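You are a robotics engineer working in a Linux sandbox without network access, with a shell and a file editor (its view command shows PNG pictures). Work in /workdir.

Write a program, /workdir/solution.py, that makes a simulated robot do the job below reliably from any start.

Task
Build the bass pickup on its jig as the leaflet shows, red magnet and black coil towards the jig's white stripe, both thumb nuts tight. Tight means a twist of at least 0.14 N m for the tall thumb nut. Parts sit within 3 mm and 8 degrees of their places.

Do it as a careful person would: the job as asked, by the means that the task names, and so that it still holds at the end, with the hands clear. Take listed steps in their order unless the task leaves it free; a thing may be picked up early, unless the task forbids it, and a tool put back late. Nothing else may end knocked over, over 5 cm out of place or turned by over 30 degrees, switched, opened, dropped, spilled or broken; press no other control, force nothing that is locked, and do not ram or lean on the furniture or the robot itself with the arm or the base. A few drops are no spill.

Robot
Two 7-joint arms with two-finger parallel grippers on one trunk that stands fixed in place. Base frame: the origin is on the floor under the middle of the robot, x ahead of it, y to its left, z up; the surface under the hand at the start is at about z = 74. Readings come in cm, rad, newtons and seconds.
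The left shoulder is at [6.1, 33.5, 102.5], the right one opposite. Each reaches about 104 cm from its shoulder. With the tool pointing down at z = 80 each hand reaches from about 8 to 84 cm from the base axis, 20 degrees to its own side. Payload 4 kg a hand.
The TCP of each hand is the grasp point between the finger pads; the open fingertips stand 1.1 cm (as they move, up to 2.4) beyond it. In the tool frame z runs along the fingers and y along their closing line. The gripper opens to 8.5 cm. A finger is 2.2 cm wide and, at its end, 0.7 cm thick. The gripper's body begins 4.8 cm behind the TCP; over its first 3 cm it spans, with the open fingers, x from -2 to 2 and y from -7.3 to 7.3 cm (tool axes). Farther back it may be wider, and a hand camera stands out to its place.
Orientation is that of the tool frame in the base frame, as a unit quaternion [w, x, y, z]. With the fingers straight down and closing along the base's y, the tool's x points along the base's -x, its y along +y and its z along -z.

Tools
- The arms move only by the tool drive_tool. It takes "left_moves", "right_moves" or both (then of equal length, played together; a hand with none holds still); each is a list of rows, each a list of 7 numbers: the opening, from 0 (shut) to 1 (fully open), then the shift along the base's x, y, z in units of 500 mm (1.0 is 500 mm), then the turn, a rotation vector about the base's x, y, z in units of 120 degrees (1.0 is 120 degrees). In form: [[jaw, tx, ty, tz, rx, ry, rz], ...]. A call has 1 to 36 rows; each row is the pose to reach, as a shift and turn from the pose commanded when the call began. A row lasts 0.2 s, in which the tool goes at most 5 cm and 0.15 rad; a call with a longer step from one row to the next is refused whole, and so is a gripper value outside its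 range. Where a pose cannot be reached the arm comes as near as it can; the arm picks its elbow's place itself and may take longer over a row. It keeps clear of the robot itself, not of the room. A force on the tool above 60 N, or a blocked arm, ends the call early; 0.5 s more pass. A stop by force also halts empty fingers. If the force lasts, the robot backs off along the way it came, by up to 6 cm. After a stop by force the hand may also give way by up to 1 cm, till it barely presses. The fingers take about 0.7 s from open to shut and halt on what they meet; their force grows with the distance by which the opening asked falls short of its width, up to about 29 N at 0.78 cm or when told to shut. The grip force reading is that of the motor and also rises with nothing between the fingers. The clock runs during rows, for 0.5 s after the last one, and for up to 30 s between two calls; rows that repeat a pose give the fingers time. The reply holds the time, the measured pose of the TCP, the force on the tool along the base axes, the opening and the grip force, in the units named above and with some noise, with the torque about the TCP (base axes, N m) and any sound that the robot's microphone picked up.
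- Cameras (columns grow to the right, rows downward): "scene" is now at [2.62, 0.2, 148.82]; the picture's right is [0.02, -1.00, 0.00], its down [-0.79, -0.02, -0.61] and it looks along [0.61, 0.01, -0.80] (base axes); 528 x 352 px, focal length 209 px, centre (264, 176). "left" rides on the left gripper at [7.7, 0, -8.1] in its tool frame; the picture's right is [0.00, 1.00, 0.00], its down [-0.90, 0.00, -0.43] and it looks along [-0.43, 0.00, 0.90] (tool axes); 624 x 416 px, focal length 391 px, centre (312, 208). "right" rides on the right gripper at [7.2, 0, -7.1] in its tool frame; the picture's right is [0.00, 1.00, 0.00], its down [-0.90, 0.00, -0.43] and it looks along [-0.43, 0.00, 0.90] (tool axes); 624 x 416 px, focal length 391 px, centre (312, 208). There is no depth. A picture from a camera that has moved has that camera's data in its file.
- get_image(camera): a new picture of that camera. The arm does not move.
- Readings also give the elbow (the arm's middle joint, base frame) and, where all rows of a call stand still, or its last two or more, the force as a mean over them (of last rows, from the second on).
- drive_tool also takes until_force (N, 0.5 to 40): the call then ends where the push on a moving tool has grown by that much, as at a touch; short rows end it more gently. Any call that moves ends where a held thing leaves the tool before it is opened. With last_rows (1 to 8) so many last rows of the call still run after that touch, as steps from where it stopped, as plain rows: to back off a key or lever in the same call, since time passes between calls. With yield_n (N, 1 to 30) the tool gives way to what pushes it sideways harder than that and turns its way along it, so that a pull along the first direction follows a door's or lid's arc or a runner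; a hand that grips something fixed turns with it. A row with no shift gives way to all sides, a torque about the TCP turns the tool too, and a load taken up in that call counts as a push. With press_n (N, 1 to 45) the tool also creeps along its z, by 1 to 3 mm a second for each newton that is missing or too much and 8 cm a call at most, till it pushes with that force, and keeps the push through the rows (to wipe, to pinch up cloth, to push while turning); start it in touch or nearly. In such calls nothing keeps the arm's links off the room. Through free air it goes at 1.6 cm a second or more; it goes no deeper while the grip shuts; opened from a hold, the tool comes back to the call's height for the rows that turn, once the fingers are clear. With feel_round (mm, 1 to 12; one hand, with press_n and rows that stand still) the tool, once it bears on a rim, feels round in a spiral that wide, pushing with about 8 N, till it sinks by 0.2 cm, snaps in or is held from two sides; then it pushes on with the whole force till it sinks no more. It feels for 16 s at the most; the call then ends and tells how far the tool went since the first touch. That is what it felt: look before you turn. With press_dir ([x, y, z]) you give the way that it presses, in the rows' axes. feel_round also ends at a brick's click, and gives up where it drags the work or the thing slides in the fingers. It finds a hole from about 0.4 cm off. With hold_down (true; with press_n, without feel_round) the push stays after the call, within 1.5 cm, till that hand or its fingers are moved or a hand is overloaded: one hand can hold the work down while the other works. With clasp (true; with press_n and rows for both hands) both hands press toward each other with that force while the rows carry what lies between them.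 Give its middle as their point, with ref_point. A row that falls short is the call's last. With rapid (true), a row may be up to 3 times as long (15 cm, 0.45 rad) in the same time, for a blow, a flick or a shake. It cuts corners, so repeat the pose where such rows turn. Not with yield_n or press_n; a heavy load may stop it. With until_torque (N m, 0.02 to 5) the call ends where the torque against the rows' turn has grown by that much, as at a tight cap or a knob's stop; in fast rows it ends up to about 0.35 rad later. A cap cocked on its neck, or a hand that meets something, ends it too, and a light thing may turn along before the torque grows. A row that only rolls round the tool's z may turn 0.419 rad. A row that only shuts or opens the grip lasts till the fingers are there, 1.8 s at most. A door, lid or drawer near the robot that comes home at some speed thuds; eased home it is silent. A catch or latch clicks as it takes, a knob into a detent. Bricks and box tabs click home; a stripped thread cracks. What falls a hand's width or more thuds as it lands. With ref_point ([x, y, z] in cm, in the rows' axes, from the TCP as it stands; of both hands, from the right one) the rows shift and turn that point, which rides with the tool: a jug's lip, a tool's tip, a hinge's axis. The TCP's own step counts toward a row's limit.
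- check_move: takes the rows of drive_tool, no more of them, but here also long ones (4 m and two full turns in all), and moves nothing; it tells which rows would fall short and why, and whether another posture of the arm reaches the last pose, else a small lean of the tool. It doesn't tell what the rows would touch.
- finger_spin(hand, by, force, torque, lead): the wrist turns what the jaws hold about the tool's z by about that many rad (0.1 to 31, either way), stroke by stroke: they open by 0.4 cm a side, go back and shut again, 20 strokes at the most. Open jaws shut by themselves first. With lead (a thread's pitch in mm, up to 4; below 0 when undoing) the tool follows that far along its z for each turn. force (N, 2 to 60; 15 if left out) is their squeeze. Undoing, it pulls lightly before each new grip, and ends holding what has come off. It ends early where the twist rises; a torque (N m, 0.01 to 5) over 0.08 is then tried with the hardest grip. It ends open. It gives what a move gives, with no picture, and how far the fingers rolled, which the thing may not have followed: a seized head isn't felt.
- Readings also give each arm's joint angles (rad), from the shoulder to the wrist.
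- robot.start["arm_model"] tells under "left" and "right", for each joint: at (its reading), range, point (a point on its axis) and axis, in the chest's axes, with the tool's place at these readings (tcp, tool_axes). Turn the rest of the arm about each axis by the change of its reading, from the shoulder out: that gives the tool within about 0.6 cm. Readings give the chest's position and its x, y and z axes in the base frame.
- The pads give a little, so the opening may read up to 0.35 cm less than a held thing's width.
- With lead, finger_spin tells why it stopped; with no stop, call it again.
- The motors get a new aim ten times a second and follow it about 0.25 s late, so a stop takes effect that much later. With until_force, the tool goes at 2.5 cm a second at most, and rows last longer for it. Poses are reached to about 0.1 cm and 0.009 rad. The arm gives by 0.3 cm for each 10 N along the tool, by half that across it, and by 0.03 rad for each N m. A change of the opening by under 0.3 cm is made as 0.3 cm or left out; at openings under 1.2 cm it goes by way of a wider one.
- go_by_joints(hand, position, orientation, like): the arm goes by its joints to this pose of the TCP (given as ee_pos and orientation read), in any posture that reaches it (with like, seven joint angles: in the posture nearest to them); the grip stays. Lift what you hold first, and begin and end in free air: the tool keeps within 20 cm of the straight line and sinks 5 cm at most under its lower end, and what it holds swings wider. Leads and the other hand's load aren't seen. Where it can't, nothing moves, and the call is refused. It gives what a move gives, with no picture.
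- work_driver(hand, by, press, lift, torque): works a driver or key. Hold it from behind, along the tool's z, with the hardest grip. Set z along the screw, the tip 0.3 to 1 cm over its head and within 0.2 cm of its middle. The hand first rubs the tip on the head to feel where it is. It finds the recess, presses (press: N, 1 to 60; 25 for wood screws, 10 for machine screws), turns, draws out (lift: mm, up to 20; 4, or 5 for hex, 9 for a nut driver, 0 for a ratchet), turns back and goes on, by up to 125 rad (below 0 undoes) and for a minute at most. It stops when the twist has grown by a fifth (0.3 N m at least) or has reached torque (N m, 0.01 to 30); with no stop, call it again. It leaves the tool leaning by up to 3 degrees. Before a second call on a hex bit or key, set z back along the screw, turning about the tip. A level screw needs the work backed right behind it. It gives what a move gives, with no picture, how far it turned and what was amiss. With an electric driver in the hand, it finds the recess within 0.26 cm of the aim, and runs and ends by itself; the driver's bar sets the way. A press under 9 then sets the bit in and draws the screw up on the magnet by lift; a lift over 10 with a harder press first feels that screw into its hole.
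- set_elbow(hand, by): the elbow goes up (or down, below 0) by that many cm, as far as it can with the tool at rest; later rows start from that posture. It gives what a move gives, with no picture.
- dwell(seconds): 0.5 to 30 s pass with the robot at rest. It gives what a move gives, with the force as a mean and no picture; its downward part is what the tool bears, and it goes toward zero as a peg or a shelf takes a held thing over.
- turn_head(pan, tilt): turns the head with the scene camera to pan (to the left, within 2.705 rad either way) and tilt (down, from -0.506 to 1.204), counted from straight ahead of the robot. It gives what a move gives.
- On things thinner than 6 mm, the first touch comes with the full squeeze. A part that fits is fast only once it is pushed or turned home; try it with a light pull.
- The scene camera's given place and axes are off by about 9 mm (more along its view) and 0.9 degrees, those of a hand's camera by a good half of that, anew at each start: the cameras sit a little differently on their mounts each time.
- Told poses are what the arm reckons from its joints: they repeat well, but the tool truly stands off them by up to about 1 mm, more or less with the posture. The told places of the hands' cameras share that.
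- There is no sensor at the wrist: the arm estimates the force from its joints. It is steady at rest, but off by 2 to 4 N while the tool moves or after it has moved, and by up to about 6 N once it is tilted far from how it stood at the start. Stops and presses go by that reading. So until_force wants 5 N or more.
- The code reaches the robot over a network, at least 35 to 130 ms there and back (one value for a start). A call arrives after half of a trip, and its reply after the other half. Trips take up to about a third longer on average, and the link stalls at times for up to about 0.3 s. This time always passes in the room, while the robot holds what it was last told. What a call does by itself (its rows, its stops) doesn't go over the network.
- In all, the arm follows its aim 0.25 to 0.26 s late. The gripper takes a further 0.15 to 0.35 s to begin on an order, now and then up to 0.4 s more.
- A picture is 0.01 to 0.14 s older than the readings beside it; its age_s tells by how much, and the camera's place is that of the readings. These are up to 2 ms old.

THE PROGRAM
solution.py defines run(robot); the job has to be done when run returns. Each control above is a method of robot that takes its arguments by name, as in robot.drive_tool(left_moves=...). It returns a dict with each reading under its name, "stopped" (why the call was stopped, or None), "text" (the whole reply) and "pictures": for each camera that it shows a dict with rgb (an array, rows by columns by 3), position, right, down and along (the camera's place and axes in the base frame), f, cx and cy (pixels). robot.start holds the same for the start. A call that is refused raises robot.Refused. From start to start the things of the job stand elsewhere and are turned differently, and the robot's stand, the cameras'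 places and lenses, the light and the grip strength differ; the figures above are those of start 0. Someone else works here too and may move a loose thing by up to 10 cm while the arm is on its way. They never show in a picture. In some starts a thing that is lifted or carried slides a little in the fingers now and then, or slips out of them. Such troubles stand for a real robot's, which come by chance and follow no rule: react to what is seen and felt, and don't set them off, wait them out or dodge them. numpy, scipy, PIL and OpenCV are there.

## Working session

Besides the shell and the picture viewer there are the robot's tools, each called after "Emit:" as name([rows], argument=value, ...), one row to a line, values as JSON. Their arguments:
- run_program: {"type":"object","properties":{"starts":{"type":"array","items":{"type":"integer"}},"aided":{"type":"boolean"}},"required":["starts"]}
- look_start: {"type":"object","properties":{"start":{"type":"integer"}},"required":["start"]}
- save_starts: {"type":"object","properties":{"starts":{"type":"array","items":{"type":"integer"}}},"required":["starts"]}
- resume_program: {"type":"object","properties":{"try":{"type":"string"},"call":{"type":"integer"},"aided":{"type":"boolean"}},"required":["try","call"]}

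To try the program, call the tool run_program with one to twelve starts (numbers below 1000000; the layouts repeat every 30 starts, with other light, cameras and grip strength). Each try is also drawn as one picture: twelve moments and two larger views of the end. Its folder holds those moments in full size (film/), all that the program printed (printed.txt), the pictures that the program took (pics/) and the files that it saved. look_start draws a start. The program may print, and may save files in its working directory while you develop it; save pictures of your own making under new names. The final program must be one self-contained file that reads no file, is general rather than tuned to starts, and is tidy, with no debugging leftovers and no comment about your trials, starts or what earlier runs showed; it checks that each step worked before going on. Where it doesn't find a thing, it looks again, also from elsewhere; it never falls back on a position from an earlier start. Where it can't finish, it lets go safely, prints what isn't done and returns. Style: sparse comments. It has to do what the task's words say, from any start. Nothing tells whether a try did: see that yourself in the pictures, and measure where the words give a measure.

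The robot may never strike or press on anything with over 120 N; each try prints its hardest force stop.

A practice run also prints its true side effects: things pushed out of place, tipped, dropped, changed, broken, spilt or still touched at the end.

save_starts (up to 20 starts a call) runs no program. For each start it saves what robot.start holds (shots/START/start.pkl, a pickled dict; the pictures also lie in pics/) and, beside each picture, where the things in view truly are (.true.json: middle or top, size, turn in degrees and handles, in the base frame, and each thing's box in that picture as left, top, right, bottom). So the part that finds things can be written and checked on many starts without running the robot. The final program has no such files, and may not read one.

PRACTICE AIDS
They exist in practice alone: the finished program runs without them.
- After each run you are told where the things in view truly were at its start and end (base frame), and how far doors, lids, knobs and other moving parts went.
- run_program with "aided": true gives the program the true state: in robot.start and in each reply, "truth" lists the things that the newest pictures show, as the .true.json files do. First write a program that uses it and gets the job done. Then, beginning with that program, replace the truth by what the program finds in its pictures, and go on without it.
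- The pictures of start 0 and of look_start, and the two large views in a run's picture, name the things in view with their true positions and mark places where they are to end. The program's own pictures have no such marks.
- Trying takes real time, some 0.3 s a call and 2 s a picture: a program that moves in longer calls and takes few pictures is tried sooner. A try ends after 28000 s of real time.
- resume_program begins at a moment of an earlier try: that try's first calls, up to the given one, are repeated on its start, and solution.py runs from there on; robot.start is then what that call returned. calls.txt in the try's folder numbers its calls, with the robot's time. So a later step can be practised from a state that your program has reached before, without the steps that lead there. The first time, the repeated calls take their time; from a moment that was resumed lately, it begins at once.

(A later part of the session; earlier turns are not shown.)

```bash
cd /workdir; cat dev/p7_plan.py
```

```text
# ---------------------------------------------------------------- what is on the table

class Room:
    """What is known of the table and of everything on it."""

    def __init__(self):
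        self.table = TABLE
        self.boards, self.furniture = Shape(), Shape()
        self.jig = None
        self.trays, self.things, self.phantoms = [], [], []

    def loose(self, kind=None):
        return [thing for thing in self.things if thing.seat is None and kind in (None, thing.kind)]

    def missing(self, kind):
        return kind.count - sum(thing.kind is kind for thing in self.things)

    def forget(self, thing):
        if thing in self.things:
            self.things.remove(thing)
        if thing.seat is not None:
            thing.seat.thing = None

    def solids(self, without=(), loose=True, furniture=True):
        s = self.furniture.grown(0) if furniture else Shape()
        for thing in self.things + [self.jig] * (self.jig is not None):
            if thing not in without and (loose or thing.seat is not None):
                s.add(thing.lie.shape, thing.pose, edges=False)
        return s

    def support(self, points):
        """The heights of the table, boards and work under points."""
        return np.maximum(self.boards.heights(points, self.table), self.solids(furniture=False, loose=False).heights(points, 0))

    def settled(self, lie, t):
        """The pose in which a thing would come to rest at this place."""
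        level = flat(*t[:2, 3], 0, yaw_of(t))
        ground = self.support(apply(level, lie.sole))
        under = ground - lie.sole[:, 2] + lie.sole[:, 2].min()
        if np.ptp(ground) < 0.05 or lie.round:
            return shifted(level, under.max() * Z)
        rolling = (0, 0) if lie.rolls else (-0.6, 0.6)
        z, a, b = optimize.linprog([1, *lie.middle[:2]], -np.column_stack([np.ones(len(under)), lie.sole[:, :2]]), -under,
                                   bounds=[(None, None), (-0.6, 0.6), rolling]).x
        return level @ pose(z * Z, frame((-a, -b, 1), X))

    def refine(self, thing, views, sigmas=MEDIUM, instead_of=None):
        """Fits a loose thing to the views, resting on its support if that fits as well as any other pose."""
        lie, screen = thing.lie, self.solids([thing, instead_of])
        views = [view for view in views if view.shows(thing.outline).mean() > 0.35]
        leaning = 0.003 if thing.pose[2, 2] > 0.99 else 0.15
        turns = np.array((leaning, leaning, 0.003) if lie.round else (0.003 if lie.rolls else 0.2, 0.2, 0.1))
        result = fit(lie.look, thing.pose, views, turned_doubt(thing.pose, (0.5, 0.5, 0.5), turns), sigmas, screen)
        rest = self.settled(lie, result.pose)
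        if angle_between(rest[:3, 2], Z) < 0.01:
            doubt = turned_doubt(rest, (0.3, 0.3, 0.02), np.minimum(turns, (0.002, 0.002, 1)))
        else:
            doubt = turned_doubt(rest, (0.3, 0.3, 0.06), np.minimum(turns, (0.04, 0.04, 1)))
        resting = fit(lie.look, rest, views, doubt, FINE, screen)
        sunk = apply(result.pose, lie.middle)[2] < apply(rest, lie.middle)[2] and rest[2, 3] < self.table + BOARD + 0.1
        if resting.score > result.score - (0.08 if lie.rolls else 0.04) or sunk and angle_between(rest[:3, 2], Z) < 0.01:
            result = resting
        thing.pose = result.pose
        thing.score = self.evidence(thing, views, instead_of) * min(1.0, result.seen / 1.2)
        return thing

    def evidence(self, thing, views, instead_of=None):
        """How well the views bear out all four sides of a thing, by edges that no other thing explains."""
        known, screen = Shape(), self.solids([thing, instead_of])
        for other in self.trays + self.things + [self.jig]:
            if other not in (thing, instead_of) and np.linalg.norm(other.position - thing.position) < other.lie.radius + thing.lie.radius + 4:
                known.add(other.lie.shape, other.pose)
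        sums = np.zeros((3, 4))
        for view in views:
            _, uv, normal, _ = edge_samples(view, thing.lie.look, thing.pose, screen)
            if len(uv) < 4:
                continue
            _, known_uv, known_normal, _ = edge_samples(view, known, np.eye(4))
            apart = uv[:, None] - known_uv
            own = ~((np.abs((apart * known_normal).sum(2)) < 2.5) & (np.abs(normal @ known_normal.T) > 0.85)
                    & (np.linalg.norm(apart, axis=2) < 0.4 * view.f / np.linalg.norm(thing.position - view.camera[:3, 3]))).any(1)
            middle, end = view.pixels(apply(thing.pose, thing.lie.middle + np.array([0 * X, Z if thing.lie.round else X])))
            out = normal * np.sign(((uv - middle) * normal).sum(1, keepdims=True))
            side = np.round((np.arctan2(*out.T) - np.arctan2(*(end - middle))) / (np.pi / 2)).astype(int) % 4
            sums += [np.bincount(side, weights, 4) for weights in (own * match_edges(view, uv, normal, 1.0)[2], own, 0.6 + 0 * own)]
        counts = sums[1:].max(0) + 1
        return np.exp(np.log(0.02 + (sums[0] + 0.18 * (counts - sums[1])) / counts).mean())

    def crowded(self, thing):
        """Whether a thing would take up the room of another, or lie sunk in the table."""
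        points = np.vstack([thing.outline, apply(thing.pose, thing.lie.face - 0.2 * Z)])
        others = self.solids([thing]).add(self.boards, np.eye(4), edges=False)
        sunk = (np.minimum(others.distance(points), points[:, 2] - self.table) < -0.2).mean()
        return sunk > 0.12 or (others.distance(apply(thing.pose, thing.lie.core)) < 0).mean() > 0.4

    def on_jig(self, point):
        return (np.abs(apply(inv(self.jig.pose), point))[:2] < (8.5, 4)).all()

    def on_bolt(self, point):
        return np.linalg.norm(np.abs(apply(inv(self.jig.pose), point))[:2] - (BOLT, 0)) < 1.2

    def sight(self, thing, views):
        """In how many of the views a thing would show, counting parts of it."""
        face, screen = apply(thing.pose, thing.lie.face), self.solids([thing])
        return sum((view.shows(face) & ~screen.hides(face, view.camera[:3, 3], 0.03)).mean() for view in views)

    def candidates(self, kind, views, near=None, reach=30.0):
        """Things of a kind that the views show and that are not known yet, the surest first."""
        found = []
        for lie in kind.lies[:1 + kind.lies[-1].rolls]:
            charts = [Chart(view, self.table + 0.3 + lie.top, near, reach) for view in views]
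            tried = []
            for _, chart, point, yaw in scan(charts, lie, 2 + 2 * kind.count, 0.2, kind.colour)[:8 + 8 * kind.count]:
                if any(np.linalg.norm(point - other) < 0.6 and abs(wrap(yaw - way, 2 * np.pi / len(lie.twins))) < 0.3
                       for other, way in tried):
                    continue
                tried.append((point, yaw))
                eye, heights = chart.view.camera[:3, 3], self.table + np.arange(5, -0.1, -0.1)
                ray = eye + (point - eye) * (heights[:, None] + lie.top - eye[2]) / (point[2] - eye[2])
                point = ray[np.argmax(self.support(ray) > heights - 0.05)]
                thing = Thing(kind, lie, self.settled(lie, flat(*point, yaw)))
                if self.solids().distance(point[None] - 0.1 * Z)[0] < -0.05 or self.on_bolt(point):
                    continue
                self.refine(thing, views, COARSE if lie.radius > 3 else MEDIUM)
                if colour_share(thing, views) > 0.3 and not self.crowded(thing) and not self.on_bolt(thing.position):
                    found.append(thing)
        return sorted(found, key=lambda thing: -thing.score)

    def accept(self, found, leniency):
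        for thing in found:
            refuted = sum(other.kind is thing.kind and np.linalg.norm(other.position - thing.position) < 1.0 for other in self.phantoms)
            least = 0.42 - leniency + 0.08 * refuted + 0.08 * (thing.lie.rolls and self.on_jig(thing.position))
            log("candidate", thing.kind.name, thing.kind.lies.index(thing.lie), thing.score, least, thing.position, quiet=thing.score < least - 0.1 or not self.missing(thing.kind) or self.crowded(thing))
            if self.missing(thing.kind) and thing.score > least and thing not in self.things and not self.crowded(thing):
                self.things.append(thing)

    def add_things(self, kind, views, near=None, reach=30.0, leniency=0.0):
        """Notes the missing things of a kind that the views show, with a second try at the doubtful ones."""
        if not views or not self.missing(kind):
            return
        found = self.candidates(kind, views, near, reach)
        self.accept(found, 0.0)
        closer, tried = [], []
        for guess in found:
            if self.missing(kind) and len(tried) < 4 and guess.score > 0.15 and guess not in self.things and not self.crowded(guess) \
                    and all(np.linalg.norm(guess.position - place) > 2.5 for place in tried):
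                tried.append(guess.position)
                closer += self.candidates(kind, views, guess.position, kind.lies[-1].radius + 2.5)
        self.accept(sorted(found + closer, key=lambda thing: -thing.score), leniency)

    def set_boards(self, trays):
        self.trays, self.boards = trays, Shape()
        for tray in trays:
            self.boards.add(tray.lie.shape, tray.pose, edges=False)

    def find_boards(self, views):
        trays = []
        for rim in Ground(views, self.table + BOARD).patches(wooden, 0.5):
            middle, size, degrees = cv2.minAreaRect(rim)
            if np.prod(size) > 200:
                best, lie = max(((fit(lie.shape, flat(*middle, self.table, np.radians(degrees + way)), views, LEVEL, COARSE), lie)
                                 for lie in TRAY.lies for way in range(0, 360, 90)), key=lambda pair: pair[0].score)
                log("board", best.pose[:2, 3], np.degrees(yaw_of(best.pose)), best.score)
                if best.score > 0.3:
                    trays.append(Thing(TRAY, lie, best.pose))
        self.set_boards(trays)

    def follow_boards(self, views):
        """Finds a board again that has been moved, and takes what lay on it along."""
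        screen = self.solids()
        for tray in self.trays:
            stayed = fit(tray.lie.shape, tray.pose, views, LEVEL, FINE, screen)
            log("board", tray.position, stayed.score, stayed.seen)
            if stayed.seen < 0.4 or stayed.score > 0.42:
                continue
            charts = [Chart(view, self.table + BOARD, tray.position, 26) for view in views]
            fits = [fit(tray.lie.shape, flat(*point[:2], self.table, yaw), views, LEVEL, COARSE)
                    for _, _, point, yaw in scan(charts, tray.lie, 3, 0.08, yaws=yaw_of(tray.pose) + np.arange(-0.3, 0.3, 0.025))
                    if np.linalg.norm(point - tray.position) < 12]
            best = max(fits, key=lambda result: result.score * min(result.seen, 1), default=stayed)
            log("board moved", best.pose[:2, 3], best.score, best.seen)
            if best.score > max(stayed.score + 0.1, 0.36):
                for thing in self.loose():
                    if tray.lie.shape.distance(apply(inv(tray.pose), thing.outline * (1, 1, 0) + (self.table + 0.4) * Z)).max() < 0:
                        thing.pose = best.pose @ inv(tray.pose) @ thing.pose
                tray.pose = best.pose
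        self.set_boards(self.trays)

    def find_furniture(self, views):
        """Finds the leaflets behind the work and the valve beside it, beyond which stands an amplifier."""
        ground, valve, fits = Ground(views, self.table), make_valve(), []
        known = self.solids().add(self.boards, np.eye(4), edges=False).distance(ground.points.reshape(-1, 3) + 0.4 * Z)
        for rim in ground.patches(covered, 0.7, known.reshape(ground.points.shape[:2]) > 1.6):
            middle = cv2.minAreaRect(rim)[0]
            if middle[0] < self.jig.position[0] + 15:
                fits.append(fit(valve, flat(*middle, self.table), views, LEVEL, COARSE))
                continue
            foot, length = front_edge(rim)
            if length > 8:
                card = Shape().solid(14, length, 0, 0, 30, (7, 0))
                self.furniture.add(card, foot @ pose(self.table * Z, turn(LEAFLET_LEAN * Y)), edges=False)
                log("leaflet", foot[:2, 3], np.degrees(yaw_of(foot)), length)
        best = max(fits, key=lambda result: result.score, default=None)
        if best is not None and best.score > 0.42:
            self.furniture.add(valve.grown(0.15).solid(23, 28, 0, 0, 18.5, (3, 21.5)), flat(*best.pose[:3, 3]), edges=False)
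            log("valve", best.pose[:2, 3], best.score)

    def find_all(self, views):
        self.find_boards(views)
        for kind in PARTS:
            if kind is RED:
                self.find_furniture(views)
            self.add_things(kind, views, leniency=0.1)

    def clearance(self, tool, gaps, solids):
        """How far the hand stays from the solids, and how far from the table and its boards."""
        beside = below = 2.0
        for gap in gaps:
            skin, room = hand_skin(round(gap, 1))
            points = apply(tool, skin)
            beside = min(beside, (solids.distance(points) - room).min())
            below = min(below, (np.minimum(points[:, 2] - self.table, self.boards.distance(points)) - room).min())
        return beside, below

    def free_for(self, hand, gap=None, margin=0.6):
        """A test of whether the hand, and what it holds, can pass through a pose."""
        load = hand.load
        solids = self.solids([load.thing] if load else [])

        def free(tool):
            if min(self.clearance(tool, [hand.gap if gap is None else gap], solids)) < margin:
                return False
            if load is None:
                return True
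            points = apply(tool @ load.pose, load.thing.lie.outline)
            return min(solids.distance(points).min(), self.boards.distance(points).min(),
                       points[:, 2].min() - self.table) >= margin

        return free


# ---------------------------------------------------------------- planning

class Load:
    """A thing in the fingers, with its pose in the tool's frame."""

    def __init__(self, thing, t, width):
        self.thing, self.pose, self.width = thing, t, width
        self.taken, self.score = t, 1.0

    @property
    def tool(self):
        return inv(self.pose)


class Plan:
    """Taking a thing to a goal: to a seat if one is named, else to a bare place, where it then has the given lie.

    If level is set, the thing is not lifted but slid from that pose.
    """

    def __init__(self, thing, cost, hand, hold, twin, opening, goal, drop):
        self.thing, self.cost, self.hand, self.hold, self.twin = thing, cost, hand, hold, twin
        self.opening, self.goal, self.drop = opening, goal, drop
        self.seat, self.lie, self.level = None, thing.lie, None

    @property
    def grasp(self):
        return (self.thing.pose if self.level is None else self.level) @ self.twin @ self.hold.tool


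def cheapest(options, rate):
    """The best of (least cost, option) pairs. rate gives (further cost, detail), or None for a useless option."""
    best = None
    for least, option in sorted(options, key=lambda pair: pair[0]):
        if best is not None and best[0] <= least + 0.05:
            break
        rated = rate(option)
        if rated is not None and (best is None or least + rated[0] < best[0]):
            best = least + rated[0], option, rated[1]
    return best


def twist(hand, tool):
    """The cost of having the camera anywhere but on the far side of the hand."""
    outward = (tool[:3, 3] - hand.arm.shoulder)[:2]
    return 0.05 * angle_between(outward, np.cross(tool[:3, 1], -Z)[:2]) ** 2


def in_range(hand, tool):
    return (tool[2, 2] < -0.5 and hand.sign * tool[1, 3] > -27
            and np.linalg.norm(apply(tool, hand.arm.wrist) - hand.arm.shoulder) < hand.arm.span)


def workable(hand, tool):
    """The cost of a pose that the hand is to come to from above, by posture and past failures, or None."""
    posture = hand.arm.posture(tool) if in_range(hand, tool) else None
    if posture is None or hand.arm.posture(shifted(tool, 5 * Z)) is None:
        return None
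    steps = [difference(tool, failed) for failed in hand.failures if np.linalg.norm(tool[:3, 3] - failed[:3, 3]) < 3]
    return posture[1] + sum(0.2 + 0.6 * (np.linalg.norm(step[3:]) < 0.3) for step in steps)


class Planner:
    def __init__(self, room, hands):
        self.room, self.hands = room, hands

    def best_pick(self, hand, thing, hold, solids):
        def rate(twin):
            tool = thing.pose @ twin @ hold.tool
            if not in_range(hand, tool):
                return None
            best = None
            for side, extra in ((0.3, 0.8), (0.5, 0.3), (0.9, 0)):
                opening = min(hold.width + 2 * side, FULL_GAP)
                beside, below = self.room.clearance(tool, (opening, hold.width) if best is None else (opening,), solids)
                if beside < 0.05 or below < -0.03:
                    break
                cost = extra + 3 * max(0, 0.5 - beside)
                best = (cost, opening) if best is None or cost < best[0] else best
            strain = best and workable(hand, tool)
            return None if strain is None else (strain + best[0], best[1])

        return cheapest([(twist(hand, thing.pose @ twin @ hold.tool), twin) for twin in thing.lie.twins], rate)

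    def least_drop(self, tool, width, highest, solids):
        """How far above a pose the fingers have room to let go, or None."""
        def has_room(drop):
            beside, below = self.room.clearance(shifted(tool, drop * Z), (width + RELEASE, width), solids)
            return beside > 0.08 and below > 0.05

        if has_room(0):
            return 0.0
        if not highest or not has_room(highest):
            return None
        drops = np.linspace(0, highest, int(highest * 10) + 1)
        return drops[bisect.bisect_left(drops, True, 1, len(drops) - 1, key=has_room)]

    def best_place(self, hand, hold, goals, highest, solids):
        def rate(goal):
            strain = workable(hand, goal @ hold.tool)
            drop = None if strain is None else self.least_drop(goal @ hold.tool, hold.width, highest, solids)
            return None if drop is None else (strain + drop, drop)

        return cheapest([(cost + twist(hand, goal @ hold.tool), goal) for cost, goal in goals], rate)

    def plan(self, thing, options, goals, highest, loose=True):
        """The best way to take a thing to one of the (cost, pose) goals, or None."""
        solids = self.room.solids([thing], loose)

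        def rate(option):
            hand, hold = option
            pick = self.best_pick(hand, thing, hold, solids)
            place = pick and self.best_place(hand, hold, goals, highest, solids)
            return place and (pick[0] + place[0], (*pick[1:], *place[1:]))

        best = cheapest([(hold.cost + 0.4 * (hand.side == "left"), (hand, hold)) for hand in self.hands for hold in options], rate)
        return best and Plan(thing, best[0], *best[1], *best[2])

    def free_spots(self, thing, avoid=None, count=6):
        """(cost, pose) of bare places within easy reach of the right hand."""
        room = self.room
        solids = room.solids([thing]).add(room.boards, np.eye(4), edges=False)
        grid = np.array(list(itertools.product(np.arange(36, 68, 2.0), np.arange(-58, 16, 2.0), [room.table + 0.4])))
        space = solids.distance(grid, 16.0) - thing.lie.radius
        if avoid is not None:
            space = np.minimum(space, np.linalg.norm(grid - avoid, axis=1) - thing.lie.radius - 4)
        reach = np.linalg.norm((grid - self.hands[1].arm.shoulder)[:, :2], axis=1)
        costs = 0.25 * np.maximum(0, 6 - space) + 0.1 * np.maximum(0, np.abs(reach - 47) - 10)
        costs += 0.02 * sum(np.linalg.norm(grid - other.position, axis=1) for other in (thing, room.jig))
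        chosen = []
        for i in np.argsort(costs):
            if len(chosen) < count and space[i] > 2.0 and reach[i] < 64 and all(np.linalg.norm(grid[i] - grid[k]) > 7 for k in chosen):
                chosen.append(i)
        return [(costs[i], flat(*grid[i, :2], room.table, yaw)) for i in chosen for yaw in np.arange(8) * np.pi / 4]

    def to_seat(self, thing, seat, loose=True):
        plan = self.plan(thing, thing.lie.holds, seat.goals(), thing.kind.drop, loose)
        if plan is not None:
            plan.seat = seat
        return plan

    def upright(self, thing, loose=True):
        """Stands a lying thing up on a bare place."""
        goals = [(cost, spot @ thing.lie.tipped @ inv(thing.lie.rest)) for cost, spot in self.free_spots(thing)]
        plan = self.plan(thing, thing.lie.turning_holds, goals, 0 if thing.lie.rolls else 0.2, loose)
        if plan is not None:
            plan.lie = thing.kind.upright
        return plan

    def aside(self, thing, avoid, loose=True):
        """Lays a thing on a bare place, turned so that the right hand can go on with it."""
        hold, solids = (thing.lie.turning_holds or thing.lie.holds)[0], self.room.solids([thing])
        goals = []
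        for cost, spot in self.free_spots(thing, avoid):
            onward = self.best_pick(self.hands[1], Thing(thing.kind, thing.lie, spot), hold, solids) if thing.lie.turning_holds else (0,)
            if onward is not None:
                goals.append((cost + onward[0], spot))
        return self.plan(thing, thing.lie.holds + thing.lie.spare_holds, goals, 0.3, loose)

    def slide(self, thing):
        """Slides a thing that no hold fits to a place where one does."""
        room, lie = self.room, thing.lie
        solids = room.solids([thing])
        level = flat(*thing.position[:2], apply(thing.pose, lie.middle)[2] - lie.middle[2], yaw_of(thing.pose))

        def gaps(move, share):
            t = nudged(thing.pose, share * move)
            points = apply(t, np.vstack([lie.outline, lie.core]))
            return np.array([solids.distance(points).min(), room.boards.distance(points + 0.15 * Z).min()])

        def rate(move):
            if any((gaps(move, share) < np.minimum(gaps(move, 0), 0.3) - 0.06).any() for share in np.linspace(0.1, 1, 10)):
                return None
            goal = nudged(level, move)
            there = Thing(thing.kind, lie, room.settled(lie, goal))
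            pick = cheapest([(hold.cost, (hand, there, hold, solids)) for hand in self.hands for hold in lie.holds[::4] + lie.spare_holds[::3]],
                            lambda option: self.best_pick(*option))
            press = pick and cheapest([(hold.cost + twist(hand, level @ twin @ hold.tool), (hand, hold, twin))
                                       for hand in self.hands for hold in lie.presses for twin in lie.twins],
                                      lambda option: self.rate_press(*option, (level, nudged(level, move / 2), goal), solids))
            return press and (0.5 * pick[0] + press[0], (*press[1], press[1][1].width, goal, 0.0))

        moves = [(0.2 * length + abs(angle), np.array([length * np.cos(way), length * np.sin(way), 0, 0, 0, angle]))
                 for length in (3, 6) for way in yaw_of(level) + np.arange(8) * np.pi / 4 for angle in ((0,) if lie.rolls else (0, 0.6, -0.6))]
        best = cheapest(moves, rate)
        plan = best and Plan(thing, best[0], *best[2])
        if plan:
            plan.level = level
        return plan

    def rate_press(self, hand, hold, twin, poses, solids):
        strains = [workable(hand, t @ twin @ hold.tool) for t in poses]
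        if None in strains or any(self.room.clearance(t @ twin @ hold.tool, [hold.width], solids)[0] < 0.15 for t in poses):
            return None
        return max(strains), None

    def in_the_way(self, plan):
        """The other loose things that the hand would meet."""
        poses = (plan.grasp, plan.opening), (shifted(plan.goal, plan.drop * Z) @ plan.hold.tool, plan.hold.width + RELEASE)
        return [other for other in self.room.loose() if other is not plan.thing and any(
            self.room.clearance(tool, (gap, plan.hold.width), Shape().add(other.lie.shape, other.pose, edges=False))[0] < 0.1
            for tool, gap in poses)]

    def covering(self, seat):
        """The loose things of other kinds that lie on a seat or in the way down to it."""
        column = Shape()
        for height in np.arange(0, seat.kind.entry + 2):
            column.add(seat.kind.upright.shape, shifted(seat.pose, height * Z), edges=False)
        return [other for other in self.room.loose() if column.distance(other.outline).min() < 0.3
                and not (other.kind is seat.kind and other.kind.count == 1)]

    def next_move(self, seat):
        """The plan that fills a seat, or else one that prepares for it; None if there is neither."""
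        stuck = [thing for thing in self.room.loose(seat.kind) if seat.misses % 3 == 2 and self.room.on_jig(thing.position)]
        if plan := self.clear(stuck, seat.position):
            return plan
        covering = self.covering(seat)
        things = [thing for thing in self.room.loose(seat.kind) if thing in covering or not covering]
        if covering and not things:
            return self.clear(covering, seat.position)
        things.sort(key=lambda thing: np.linalg.norm(thing.position - seat.position))
        standing = [thing for thing in things if thing.lie is seat.kind.upright and len(covering) < 2]
        lying = [thing for thing in things if thing.lie is not seat.kind.upright]
        for plans in ((self.to_seat(thing, seat) for thing in standing), (self.upright(thing) for thing in lying)):
            best = None
            for plan in filter(None, plans):
                best = plan if best is None or plan.cost < best.cost else best
                if best.cost < 1.0:
                    break
            if best is not None:
                return best
        for thing in things:
            wish = self.to_seat(thing, seat, False) if thing in standing else None
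            plan = wish and self.clear(self.in_the_way(wish), thing.position, 0) or self.clear([thing], seat.position)
            if plan is not None:
                return plan
        return None

    def clear(self, things, avoid, depth=1):
        """A plan that moves one of the things away, or first what hems it in."""
        for thing in things:
            plan = thing.lie.rolls and self.upright(thing) or self.aside(thing, avoid)
            if plan:
                return plan
        for thing in things if depth else ():
            wish = self.aside(thing, avoid, False)
            plan = wish and self.clear(self.in_the_way(wish), thing.position, depth - 1) or self.slide(thing)
            if plan:
                return plan
        return None
```

```bash
cd /workdir; cat dev/p8_job.py
```

```text
# ---------------------------------------------------------------- the job

TOUCH = 6.5
TIGHT, TWIST = 0.14, 0.25
RUN = THREAD_START - THREAD_END


class Job:
    def __init__(self, robot):
        self.robot = robot
        self.hands = self.left, self.right = [Hand(robot, side) for side in SIDES]
        self.room = Room()
        self.planner = Planner(self.room, self.hands)
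        self.out = list(self.hands)
        self.seats, self.tight = [], set()
        self.doubts, self.last_seen = [], {}

    def park(self, hand):
        if hand in self.out:
            hand.travel(upright((30, 38 * hand.sign, TABLE + 26), np.pi), self.room.free_for(hand, FULL_GAP), FULL_GAP)
            self.out.remove(hand)

    def go(self, hand, target, gap=None):
        self.park(self.left if hand is self.right else self.right)
        self.out = [hand]
        hand.travel(target, self.room.free_for(hand, gap), gap)

    # ------------------------------------------------------------ looking

    def view_of(self, hand, point, distance, ways):
        """A picture of a point from the first of the (yaw, slant) ways that the arm can take, or None."""
        free = self.room.free_for(hand, FULL_GAP, 1.5)
        for yaw, slant in ways:
            target = hand.aimed(np.asarray(point, float), distance, np.radians(yaw), slant)
            posture = hand.arm.posture(target)
            if posture is not None and posture[1] < 0.8 and free(target):
                try:
                    self.go(hand, target, FULL_GAP)
                except Trouble as trouble:
                    log("no view", trouble)
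                    continue
                return hand.look()
        return None

    def views_round(self, point, distance, count=3):
        """Pictures of a point from different sides."""
        views = []
        for hand in sorted(self.hands, key=lambda hand: hand not in self.out):
            inward = np.degrees(np.arctan2(*(hand.arm.shoulder - point)[1::-1]))
            for yaws, slants in (((65, 45, 90), (0.45, 0.25, 0)), ((-65, -45, -90), (0.45, 0.25, 0)), ((0, 25, -25), (0.1, -0.2, -0.45))):
                if len(views) < count:
                    view = self.view_of(hand, point, distance, [(inward + yaw, slant) for slant in slants for yaw in yaws])
                    views += [view] * (view is not None)
            if len(views) >= 2:
                break
        return views

    def sweep(self, hand, places, distance, yaw=180):
        ways = [(yaw, 0), (yaw, -0.2), (yaw - 30, 0), (yaw + 30, 0), (180, -0.45)]
        views = [self.view_of(hand, (x, y, self.room.table), distance, ways) for x, y in places]
        return [view for view in views if view is not None]

    def survey(self, shift):
        """Finds the jig, how the cameras sit, and all that lies on the table."""
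        room, views = self.room, []
        for hand, ys in ((self.left, (22, 0)), (self.right, (-44, -22))):
            places = [(x + shift, y - shift) for y, way in zip(ys, (1, -1)) for x in (38, 51, 64, 76)[::way]]
            own = self.sweep(hand, places, 34)
            hand.grey = table_colour(own)
            views += own
        found = spot_jig([Chart(view, TABLE + JIG_HEIGHT) for view in views], 10)
        if found is None or found.score < 0.4:
            raise Trouble("the jig is not in sight")
        jig = flat(*found.pose[:2, 3], TABLE + JIG_HEIGHT, yaw_of(found.pose))
        room.jig = Thing(JIG, JIG.upright, jig)
        for hand in self.hands:
            own = [view for view in views if view.hand is hand and view.shows(room.jig.outline).mean() > 0.6]
            for yaws, slants in (((180, 150, 210), (0.3, 0.15, 0)), ((90, 120), (0.6, 0.45, 0.3, 0.15, 0)),
                                 ((270, 300, 240), (0.6, 0.75, 0.45, 0.3))):
                own.append(self.view_of(hand, jig[:3, 3], 22 + abs(shift), itertools.product(yaws, slants)))
            room.jig.pose = calibrate(hand, [view for view in own if view is not None], jig)
        room.table = room.jig.position[2] - JIG_HEIGHT
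        seats = {JIG: Seat(JIG, None, room.jig.pose)}
        seats[JIG].fill(room.jig, room.jig.pose)
        for kind, base, place in LEAFLET:
            seats[kind] = Seat(kind, seats[base], room.jig.pose @ pose(place))
            self.seats.append(seats[kind])
        room.find_all(views)
        log("surveyed", room.jig.position, survey=(self, views))

    def look_again(self, point):
        """Brings what is known of the things round a point up to date."""
        room = self.room
        point = np.array([*point[:2], room.table + 1])
        views = self.views_round(point, 27)
        room.follow_boards(views)
        for thing in room.loose():
            if room.sight(thing, views) > 1.5 and room.refine(thing, views).score < 0.25:
                log("gone", thing.kind.name, thing.score, thing.position)
                self.lose(thing)
        waiting = [seat for seat in self.seats if seat.thing is None]
        for seat in waiting:
            if seat.kind is waiting[0].kind and room.missing(seat.kind):
                result = self.sits(seat, views)[1]
                if result.score > 0.3 and colour_share(Thing(seat.kind, seat.kind.upright, result.pose), views) > 0.3:
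                    self.check(seat)
        for kind in PARTS:
            room.add_things(kind, views, point, 20, 0.06)
        placed = [seat for seat in self.seats if seat.thing is not None]
        for seat in placed if not any(map(room.missing, PARTS)) else ():
            if seat.kind.lies is placed[-1].kind.lies and room.sight(seat.thing, views) > 1.5:
                if not self.sits(seat, views)[0] and not self.check(seat):
                    room.add_things(seat.kind, views, point, 20, 0.06)
        log("looked again", point, [room.missing(kind) for kind in PARTS], views=views, items=[(thing.lie.shape, thing.pose) for thing in room.loose()])

    def lose(self, thing, where=None):
        self.room.forget(thing)
        self.tight.discard(thing.seat)
        self.last_seen[thing.kind] = thing.position if where is None else where

    def search(self, kind, round_number):
        """Goes over the whole table for a missing part, from where it was last seen, closer each round."""
        room = self.room
        start = self.last_seen.get(kind, room.jig.position)[:2]
        shift, yaw = ((0, 180), (5, 225), (-4, 135))[round_number % 3]
        places = sorted(itertools.product(np.arange(31, 90, 11) + shift, np.arange(-60, 36, 15) - shift),
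                        key=lambda place: np.linalg.norm(place - start))
        views = []
        while places and not room.loose(kind):
            hand = self.left if places[0][1] > 0 else self.right
            batch = sorted([place for place in places if (place[1] > 0) == (hand is self.left)][:6])
            places = [place for place in places if place not in batch]
            views = views[-6:] + self.sweep(hand, batch, 28 - 2 * min(round_number, 2), yaw)
            room.add_things(kind, views, leniency=0.04 * min(round_number + 1, 3))

    def sits(self, seat, views):
        """Whether the views show a seat's part in its place on the jig, and the fit."""
        room, lie, jig = self.room, seat.kind.upright, self.room.jig
        seen = fit(jig.lie.shape, jig.pose, views, (0.1, 0.1, 0.08, 0.002, 0.002, 0.004), MEDIUM, room.solids([jig], furniture=False))
        error = seen.pose @ inv(jig.pose) if seen.score > 0.3 else np.eye(4)
        start = error @ (seat.pose if seat.thing is None else seat.thing.pose)
        turns = (0.03, 0.03, 0.03) if lie.radius > 3 else (0.01, 0.01, 0.001)
        screen = Shape().add(room.solids([seat.thing], furniture=False), error, edges=False)
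        result = fit(lie.shape, start, views, (0.12, 0.12, 0.25, *turns), MEDIUM, screen)
        shown = result.score > 0.42
        if seat.kind is POLE:
            shown = result.score > 0.3 and room.evidence(Thing(POLE, lie, result.pose), views, seat.thing) > 0.22
        result.pose = inv(error) @ result.pose
        off = np.linalg.norm((result.pose[:3, 3] - seat.position)[:2])
        heights = apply(result.pose, lie.outline)[:, 2] - apply(seat.pose, lie.outline)[:, 2]
        skew = abs(wrap(yaw_of(result.pose) - yaw_of(seat.pose), np.pi)) * (lie.radius > 3)
        proud = 0.27 if seat.kind is not COVER else 0.2 if seat.misses < 4 else 0.35
        log("sits", seat.kind.name, result.score, result.seen, result.pose[:3, 3] - seat.position, heights.min(), heights.max(), skew, "jig", seen.score, difference(seen.pose, jig.pose)[:3])
        return shown and off < 0.25 and skew < 0.07 and heights.max() < proud and heights.min() > -0.27 - RUN * (seat.kind is NUT), result

    def views_over(self, hand, tool, *steps):
        """Pictures from over a tool pose, for each (rise, step aside, gap) for which there is room."""
        way = tool[:3, 1] * np.sign(tool[:3, 1] @ (hand.arm.shoulder - tool[:3, 3]))
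        views = []
        for rise, aside, gap in steps:
            free = self.room.free_for(hand, gap)
            for extra, offset in itertools.product((0, 1.5, 3, -1.5), (aside, -aside, aside / 2)):
                target = shifted(tool, (rise + extra) * Z + offset * way)
                if free(target) and hand.arm.posture(target) is not None:
                    self.go(hand, target, gap)
                    views.append(hand.look())
                    break
        return views

    def check(self, seat, hand=None):
        """Makes sure that a seat's part is home, by eye and in doubt by pressing on it, and notes how it is."""
        room, kind = self.room, seat.kind
        for pressed in (False, True):
            views = self.views_over(hand, hand.tool, (0, 0, FULL_GAP), (3, 6, FULL_GAP)) if hand else []
            if len(views) < 2:
                views += self.views_round(seat.position, 20, 2)
            home, result = self.sits(seat, views)
            log("check", home, views=views, items=[(seat.kind.upright.shape, result.pose, self.room.solids([seat.thing]))], truth=seat)
            offset = result.pose[:3, 3] - seat.position
            nearly = np.linalg.norm(offset[:2]) < 0.35 and result.pose[2, 2] > 0.98 and result.score > 0.2
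            if home or pressed or not nearly or kind in (PLATE, NUT) or kind is POLE and (offset[2] < 0.2 or result.score < 0.4):
                break
            hand, height = self.press(seat)
            if abs(height) < 0.17 and kind not in (COVER, POLE):
                home = True
                break
        thing = seat.thing or Thing(kind, kind.upright, seat.pose)
        self.lose(thing)
        if home:
            room.things.append(thing)
            seat.fill(thing, result.pose)
            return True
        seat.misses += 1
        starts = [result.pose]
        for lean, yaw in itertools.product((0.3, 0.6, 0.9), np.arange(8) * np.pi / 4) if kind.upright.round else ():
            starts.append(shifted(seat.pose, (kind.entry - 0.1) * Z) @ flat(0, 0, 0, yaw) @ pose(rotation=turn(lean * Y)))
        best = max((room.refine(Thing(kind, kind.upright, start), views) for start in starts), key=lambda rival: rival.score)
        log("not home", best.score, best.pose[:3, 3] - seat.position, best.pose[:3, 2])
        if best.score > 0.36:
            room.things.append(best)
        return False

    def inspect(self, plan):
        """Looks at a thing from close by. False if it does not lie quite as was thought."""
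        room, thing, hand = self.room, plan.thing, plan.hand
        before, lie = thing.pose, thing.lie
        views = self.views_over(hand, plan.grasp, (8, 6, FULL_GAP), (3.5, 0, plan.opening))
        if not views or np.linalg.norm((hand.tool[:3, 3] - plan.grasp[:3, 3])[:2]) > 0.6:
            raise Trouble(f"there is no room over the {thing.kind.name}")
        starts = [before]
        for way in (-1, 1) if lie.rolls else ():
            starts += [room.settled(lie, before @ pose(0.4 * way * X)), room.settled(lie, before) @ pose(0.4 * Z, turn(0.35 * way * Y))]
        rivals = [room.refine(Thing(thing.kind, lie, start), views, COARSE, thing) for start in starts]
        best = max(rivals, key=lambda rival: rival.score)
        last = room.evidence(best, views[-1:], thing)
        log("inspect", thing.kind.name, [r.score for r in rivals], last, difference(best.pose, before), [room.refine(Thing(thing.kind, other, before), views, COARSE, thing).score for other in MAGNET_LIES if lie in MAGNET_LIES], views=views, items=[(lie.look, best.pose)], truth=thing)
        if best.score < 0.22 or last < 0.15:
            room.phantoms.append(thing)
            self.lose(thing)
            raise Trouble(f"the {thing.kind.name} is not where it was seen")
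        thing.pose, thing.score = best.pose, best.score
        moved = difference(thing.pose, before)
        return np.linalg.norm(moved[:3]) < 0.5 and np.linalg.norm(moved[3:]) < 0.12

    # ------------------------------------------------------------ handling

    def pick(self, plan):
        thing, hand, hold, tool = plan.thing, plan.hand, plan.hold, plan.grasp
        up = unit(Z - tool[:3, 1] * tool[2, 1])
        over = shifted(tool, min(thing.outline[:, 2].max() - thing.position[2] + 0.6, 3) * up)
        hand.drive(between(hand.tool, over, 0.5) + between(over, tool, 0.3), rest=2, until_force=TOUCH)
        log("descended", difference(hand.tool, tool), bool(hand.stopped), hand.gap)
        if hand.stopped and (hand.tool[:3, 3] - tool[:3, 3]) @ up > 0.2:
            raise Trouble(f"the fingers met something over the {thing.kind.name}")
        if np.linalg.norm(difference(hand.tool, tool)[:3]) > 0.1 and not hand.stopped:
            hand.move(tool, until_force=TOUCH)
        hand.grip(0)
        log("gripped", hand.gap, hold.width, hand.reading["gripper_force"], hand.reading["force"])
        if not max(hold.width - 0.4, hold.width / 2) < hand.gap < hold.width + 0.3:
            hand.grip(plan.opening)
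            raise Trouble(f"the fingers missed the {thing.kind.name}")
        if thing.lie in MAGNET_LIES and hold.width < 2 and not self.gauge(hand, thing):
            hand.grip(plan.opening)
            hand.move(over, shift=0.5)
            return False
        thing.pose = thing.pose @ plan.twin
        slack = apply(inv(hand.tool), tool[:3, 3]) * (1, 0, 1)
        hand.load = Load(thing, shifted(inv(hold.tool), slack), hand.gap)
        hand.carry(between(hand.tool, shifted(hand.tool, 1.2 * up), 0.4) + [shifted(hand.tool, 2.0 * up)])
        return True

    @staticmethod
    def gauge(hand, magnet):
        """Tells by its width whether a magnet lies flat or on its side. False if that is not as was thought."""
        gaps = []
        for _ in range(4):
            hand.grip(0)
            gaps.append(hand.gap)
        log("gauged", gaps)
        before, magnet.lie = magnet.lie, MAGNET_LIES[0 if np.mean(gaps) > 1.045 else 1]
        return magnet.lie is before

    def slide(self, plan):
        hand, over = plan.hand, shifted(plan.grasp, 1.2 * Z)
< truncated lines 267-298 >
...st.seen, difference(inv(view.tool) @ best.pose, inv(view.tool) @ held), end_on)
        load.pose, load.score = inv(view.tool) @ best.pose, best.score
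        if best.score < 0.3 or end_on and np.linalg.norm(best.pose[:3, 3] - held[:3, 3]) > 0.22:
            log("askew", views=[view], items=[(shape, best.pose)])
            raise Trouble(f"the {load.thing.kind.name} sits askew in the fingers")

    def see_base(self, hand, view, base):
        """How the thing that takes the load stands off its own seat, as this view shows it."""
        screen = self.room.solids([base, hand.load.thing], furniture=False)
        screen.add(hand.load.thing.lie.shape, view.tool @ hand.load.pose, edges=False)
        result = fit(base.lie.shape, base.pose, [view], (0.15, 0.15, 0.03, 0.002, 0.002, 0.01), MEDIUM, screen)
        seat = base.seat.pose
        t = flat(*result.pose[:3, 3], yaw_of(seat) + wrap(yaw_of(result.pose) - yaw_of(seat), np.pi))
        log("base", result.score, result.seen, difference(t, seat), views=[view], items=[(hand.load.thing.lie.shape, view.tool @ hand.load.pose, None), (base.lie.shape, result.pose, screen)])
        return t @ inv(seat)

    def align(self, plan):
        """Brings the load just over its seat, by what one picture shows of both, and returns the goal."""
        hand, load, kind = plan.hand, plan.hand.load, plan.thing.kind
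        height = kind.entry + 1.2 + 0.08 * kind.upright.radius
        self.go(hand, shifted(plan.goal, height * Z) @ load.tool)
        for k in range(4):
            view = hand.look()
            self.see_load(hand, view, k == 0)
            goal = self.see_base(hand, view, plan.seat.base.thing) @ plan.goal
            error = difference(shifted(goal, height * Z), view.tool @ load.pose)
            log("error", error)
            if k and np.linalg.norm(error[:2]) < 0.07 and np.linalg.norm(error[3:]) * kind.upright.radius < 0.08:
                break
            level, height = shifted(goal, height * Z) @ load.tool, kind.entry + 0.3
            hand.carry(between(hand.tool, level, 0.3, 0.03) + between(level, shifted(goal, height * Z) @ load.tool, 0.3), until_force=TOUCH)
        return goal

    def insert(self, plan):
        hand, load, kind = plan.hand, plan.hand.load, plan.thing.kind

        def height():
            return (hand.tool @ load.pose)[2, 3] - goal[2, 3]

        for _ in range(1 if kind.upright.round else 3):
            goal = self.align(plan)
            drop = self.planner.least_drop(goal @ load.tool, load.width, kind.drop, self.room.solids([load.thing]))
            drop = plan.drop if drop is None else drop
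            for feelings in range(3):
                hand.carry(between(hand.tool, shifted(goal, (drop or -0.15) * Z) @ load.tool, 0.1), until_force=TOUCH)
                log("descent", bool(hand.stopped), height(), drop, difference(goal, hand.tool @ load.pose)[[0, 1, 3, 4, 5]], hand.reading["force"])
                before = height()
                if before < max(drop + 0.2, kind.falls_home):
                    if kind is COVER and before > 0.08:
                        self.wiggle(hand)
                        log("wiggled", height(), difference(goal, hand.tool @ load.pose))
                    return
                if feelings == 2:
                    break
                hand.carry([hand.tool], press_n=8, feel_round=3, press_dir=[0, 0, -1])
                log("felt", hand.stopped, height(), difference(goal, hand.tool @ load.pose)[[0, 1, 3, 4, 5]])
                if height() > before - 0.12:
                    break
                self.see_load(hand, hand.look(), False)
                goal = shifted(goal, ((hand.tool @ load.pose)[:3, 3] - goal[:3, 3]) * (1, 1, 0))
            hand.carry(between(hand.tool, shifted(hand.tool, (kind.entry + 1 - height()) * Z), 0.3))
        raise Trouble(f"the {kind.name} does not go into its place")

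    @staticmethod
    def wiggle(hand):
        """Works a part down with a light push and small circles."""
        steps = [(0.12 * np.cos(a), 0.12 * np.sin(a), 0, 0, 0, 0.015 * np.sin(a / 3)) for a in np.arange(30) * np.pi / 5]
        hand.drive([nudged(hand.tool, np.array(step)) for step in steps] + [hand.tool], rest=2, press_n=12, press_dir=[0, 0, -1])

    @staticmethod
    def release(hand):
        load, hand.load = hand.load, None
        hand.drive([hand.tool], load.width + RELEASE, rest=2)
        hand.drive(between(hand.tool, shifted(hand.tool, 2.5 * Z), 0.5) + [shifted(hand.tool, 4 * Z)], rest=1)

    def set_down(self, hand, goal, drop, look):
        """Puts the load on the table. False if it met something on the way down."""
        load = hand.load
        self.go(hand, shifted(goal, (drop + 1.5) * Z) @ load.tool)
        if look:
            view = hand.look()
            self.see_load(hand, view, True)
            log("held", views=[view], items=[(load.thing.lie.shape, view.tool @ load.pose)])
        level = shifted(goal, (drop + 1.5) * Z) @ load.tool
        hand.carry(between(hand.tool, level, 0.3, 0.03) + between(level, shifted(level, -1.1 * Z), 0.3), until_force=TOUCH)
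        if not hand.stopped:
            hand.carry(between(hand.tool, shifted(goal, (drop - 0.03) * Z) @ load.tool, 0.08), until_force=TOUCH)
        height = (hand.tool @ load.pose)[2, 3] - goal[2, 3]
        log("set down", bool(hand.stopped), difference(goal, hand.tool @ load.pose), hand.reading["force"])
        load.thing.pose = self.room.settled(load.thing.lie, goal)
        self.release(hand)
        return height < drop + 0.4

    def reach_for(self, seat, hold, height):
        """A hand, and its pose, for a hold on a seated part that stands so much above its seat."""
        place = seat.pose if seat.thing is None else seat.thing.pose
        options = [(twist(hand, tool) + 0.6 * (hand is self.left), (hand, tool)) for hand in self.hands
                   for tool in (shifted(place @ twin @ hold, height * Z) for twin in seat.kind.upright.twins[::3] + [flat(0, 0, 0, np.pi)])]
        best = cheapest(options, lambda option: (strain := workable(*option)) is not None and (strain, None) or None)
        if best is None:
            raise Trouble(f"no hand reaches the {seat.kind.name}")
        return best[1]

    def press(self, seat):
        """Presses a part home with shut fingers. Returns the hand, and how far the part still stands proud."""
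        hand, tool = self.reach_for(seat, upright((0, 0, seat.kind.upright.top + tip(0)), 0), 0)
        self.go(hand, shifted(tool, 4.5 * Z), 0)
        hand.drive(between(hand.tool, shifted(tool, 1.5 * Z), 0.4) + between(shifted(tool, 1.5 * Z), shifted(tool, -0.6 * Z), 0.1),
                   until_force=10)
        log("pressed", seat.kind.name, hand.tool[2, 3] - tool[2, 3], bool(hand.stopped), hand.reading["force"])
        if hand.stopped and (hand.tool[2, 3] - tool[2, 3] > 0.15 or seat.kind is COVER):
            self.wiggle(hand)
            log("wiggled", hand.tool[2, 3] - tool[2, 3])
        height = hand.tool[2, 3] - tool[2, 3]
        hand.move(shifted(hand.tool, 4 * Z), shift=1.0)
        return hand, height

    def carry_out(self, plan):
        thing, hand = plan.thing, plan.hand
        log("PLAN", thing.kind.name, thing.position, "seat" if plan.seat else "slide" if plan.level is not None else "turn" if plan.lie is not thing.lie else "aside", hand.side, plan.cost, np.degrees(plan.hold.lean), plan.hold.width, plan.opening, plan.drop, state=self)
        self.doubts = [thing.position]
        if not self.inspect(plan):
            return
        if plan.level is not None:
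            self.slide(plan)
        elif self.pick(plan):
            (self.lay if plan.seat is None else self.fit_in)(plan)

    def attempt(self, plan):
        """Carries a plan out. If it fails, its poses count against them in later plans."""
        grasp = plan.grasp
        try:
            self.carry_out(plan)
        except Trouble:
            plan.hand.failures += [grasp] + [plan.goal @ plan.hold.tool] * plan.hand.holding()
            raise

    def lay(self, plan):
        thing, load, goal, turning = plan.thing, plan.hand.load, plan.goal, plan.lie is not plan.thing.lie
        if turning:
            load.pose = load.taken = load.pose @ thing.lie.rest
            goal, thing.pose, thing.lie = goal @ thing.lie.rest, thing.pose @ thing.lie.rest, plan.lie
        source = thing.position
        self.doubts.append(goal[:3, 3])
        if not self.set_down(plan.hand, goal, plan.drop, turning):
            raise Trouble(f"the {thing.kind.name} met something as it was put down")
        if self.room.on_jig(source) and self.seats[0].thing is not None:
            self.look_again(self.room.jig.position)

    def fit_in(self, plan):
        self.doubts = [plan.seat.position]
        self.insert(plan)
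        plan.seat.fill(plan.thing, plan.goal)
        self.release(plan.hand)
        if not self.check(plan.seat, plan.hand):
            raise Trouble(f"the {plan.thing.kind.name} is not home")

    def empty_hand(self, hand):
        """Puts down what a hand still holds, or notes where it lost it, and backs off."""
        load = hand.load
        for attempt in range(3):
            if not hand.holding():
                break
            place = self.planner.best_place(hand, load, self.planner.free_spots(load.thing)[8 * attempt:] + [(9.0, load.thing.pose)],
                                            0.8, self.room.solids([load.thing]))
            with contextlib.suppress(Trouble):
                if place is not None:
                    self.set_down(hand, place[1], place[2] or -0.6, False)
                    self.doubts.append(load.thing.position)
                    return
        if hand.holding():
            hand.carry(between(hand.tool, shifted(hand.tool, (self.room.table - hand.tool[2, 3]) * Z), 0.3), until_force=TOUCH)
        if load is not None:
            self.doubts = [(hand.tool @ load.pose)[:3, 3]]
            self.lose(load.thing, self.doubts[0])
            self.release(hand) if hand.holding() else None
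            hand.load = None
        hand.move(shifted(hand.tool, 4 * Z), shift=0.8)

    def recover(self, trouble):
        print(f"{trouble}; looking again")
        for hand in self.out:
            self.empty_hand(hand)
        doubts, self.doubts = self.doubts, []
        for point in doubts:
            self.look_again(point)

    def fill_seats(self):
        searches = collections.Counter()
        while seat := next((seat for seat in self.seats if seat.thing is None), None):
            seat.tries += 1
            if seat.tries > 16:
                raise Trouble(f"the {seat.kind.name} could not be put in its place")
            try:
                plan = self.planner.next_move(seat)
                if plan is not None:
                    self.attempt(plan)
                elif self.room.loose(seat.kind):
                    self.doubts = [self.room.loose(seat.kind)[0].position]
                    self.room.phantoms.append(self.room.loose(seat.kind)[0])
                    self.lose(self.room.loose(seat.kind)[0])
                    raise Trouble(f"there is no way to take the {seat.kind.name}")
                elif searches[seat] < 3:
                    self.search(seat.kind, searches[seat])
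                    searches[seat] += 1
                else:
                    seat.tries = 99
            except Trouble as trouble:
                with contextlib.suppress(Trouble):
                    self.recover(trouble)

    def tighten(self, seat):
        """Runs a nut down its stud till the wrist feels the twist asked for."""
        hold, self.doubts = NUT.upright.holds[0], [seat.position]
        done = RUN if seat in self.tight else seat.position[2] - seat.thing.position[2]
        self.tight.discard(seat)
        for _ in range(7):
            hand, tool = self.reach_for(seat, hold.tool, 0)
            tool[2, 3] = seat.position[2] + hold.tool[2, 3] - min(done, RUN)
            if not hand.near(tool, 0.6, 4):
                self.go(hand, shifted(tool, 2.5 * Z), hold.width + 1.6)
            else:
                tool = pose(tool[:3, 3], upright((0, 0, 0), yaw_of(hand.tool) + np.pi)[:3, :3])
            hand.move(tool, shift=0.3, until_force=TOUCH)
            hand.move(tool, shift=0.3, until_force=TOUCH)
            reply = self.robot.finger_spin(hand=hand.side, by=20, force=15, torque=TWIST, lead=10 * THREAD_PITCH)
            hand.note(reply)
            hand.jaw = hand.gap / FULL_GAP
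            done += THREAD_PITCH * reply["fingers rolled"] / (2 * np.pi)
            log("spun", reply["fingers rolled"], hand.stopped, done, difference(hand.tool, tool), hand.gap, hand.text[hand.text.index("strokes"):])
            slipping = re.search(r"at about ([\d.]+) N m", hand.stopped or "")
            firm = "torque asked" in (hand.stopped or "") or slipping and float(slipping[1]) > 1.3 * TIGHT
            if firm:
                break
        hand.move(shifted(hand.tool, 4 * Z), shift=0.5)
        seat.thing.pose[2, 3] = seat.position[2] - min(done, RUN)
        home, result = self.sits(seat, self.views_over(hand, hand.tool, (0, 0, FULL_GAP), (3, 6, FULL_GAP)))
        log("tightened", firm, home, result.pose[2, 3] - seat.position[2], truth=seat)
        if not firm and result.pose[2, 3] > seat.position[2] - 0.1:
            self.lose(seat.thing)
            self.room.things.append(Thing(NUT, NUT.upright, result.pose))
        if not (firm and home):
            raise Trouble("a thumb nut does not come tight")
        seat.thing.pose[2, 3] = seat.position[2] - RUN
        self.tight.add(seat)

    def build(self):
        for shift in (0, -4, 4):
            try:
                self.survey(shift)
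                break
            except Trouble as trouble:
                print(f"{trouble}; looking again")
                self.room.jig = None
        else:
            raise Trouble("the jig was not found")
        first, second = self.seats[-2:]
        for _ in range(4):
            self.fill_seats()
            try:
                for seat in (first, second, first):
                    self.tighten(seat)
                return
            except Trouble as trouble:
                with contextlib.suppress(Trouble):
                    self.recover(trouble)


def run(robot):
    job = Job(robot)
    try:
        job.build()
    except (Trouble, robot.Refused) as trouble:
        print(f"Stopped: {trouble}")
    for hand in list(job.out):
        with contextlib.suppress(Trouble, robot.Refused):
            if hand.load is not None:
                job.empty_hand(hand)
            job.park(hand)
    undone = [f"{seat.kind.name} not in place" for seat in job.seats if seat.thing is None]
    undone += ["thumb nut not tight" for seat in job.seats[-2:] if seat not in job.tight]
    print("Not done: " + ", ".join(undone or ["the whole job"]) if undone or not job.seats else "The pickup is built.")
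```

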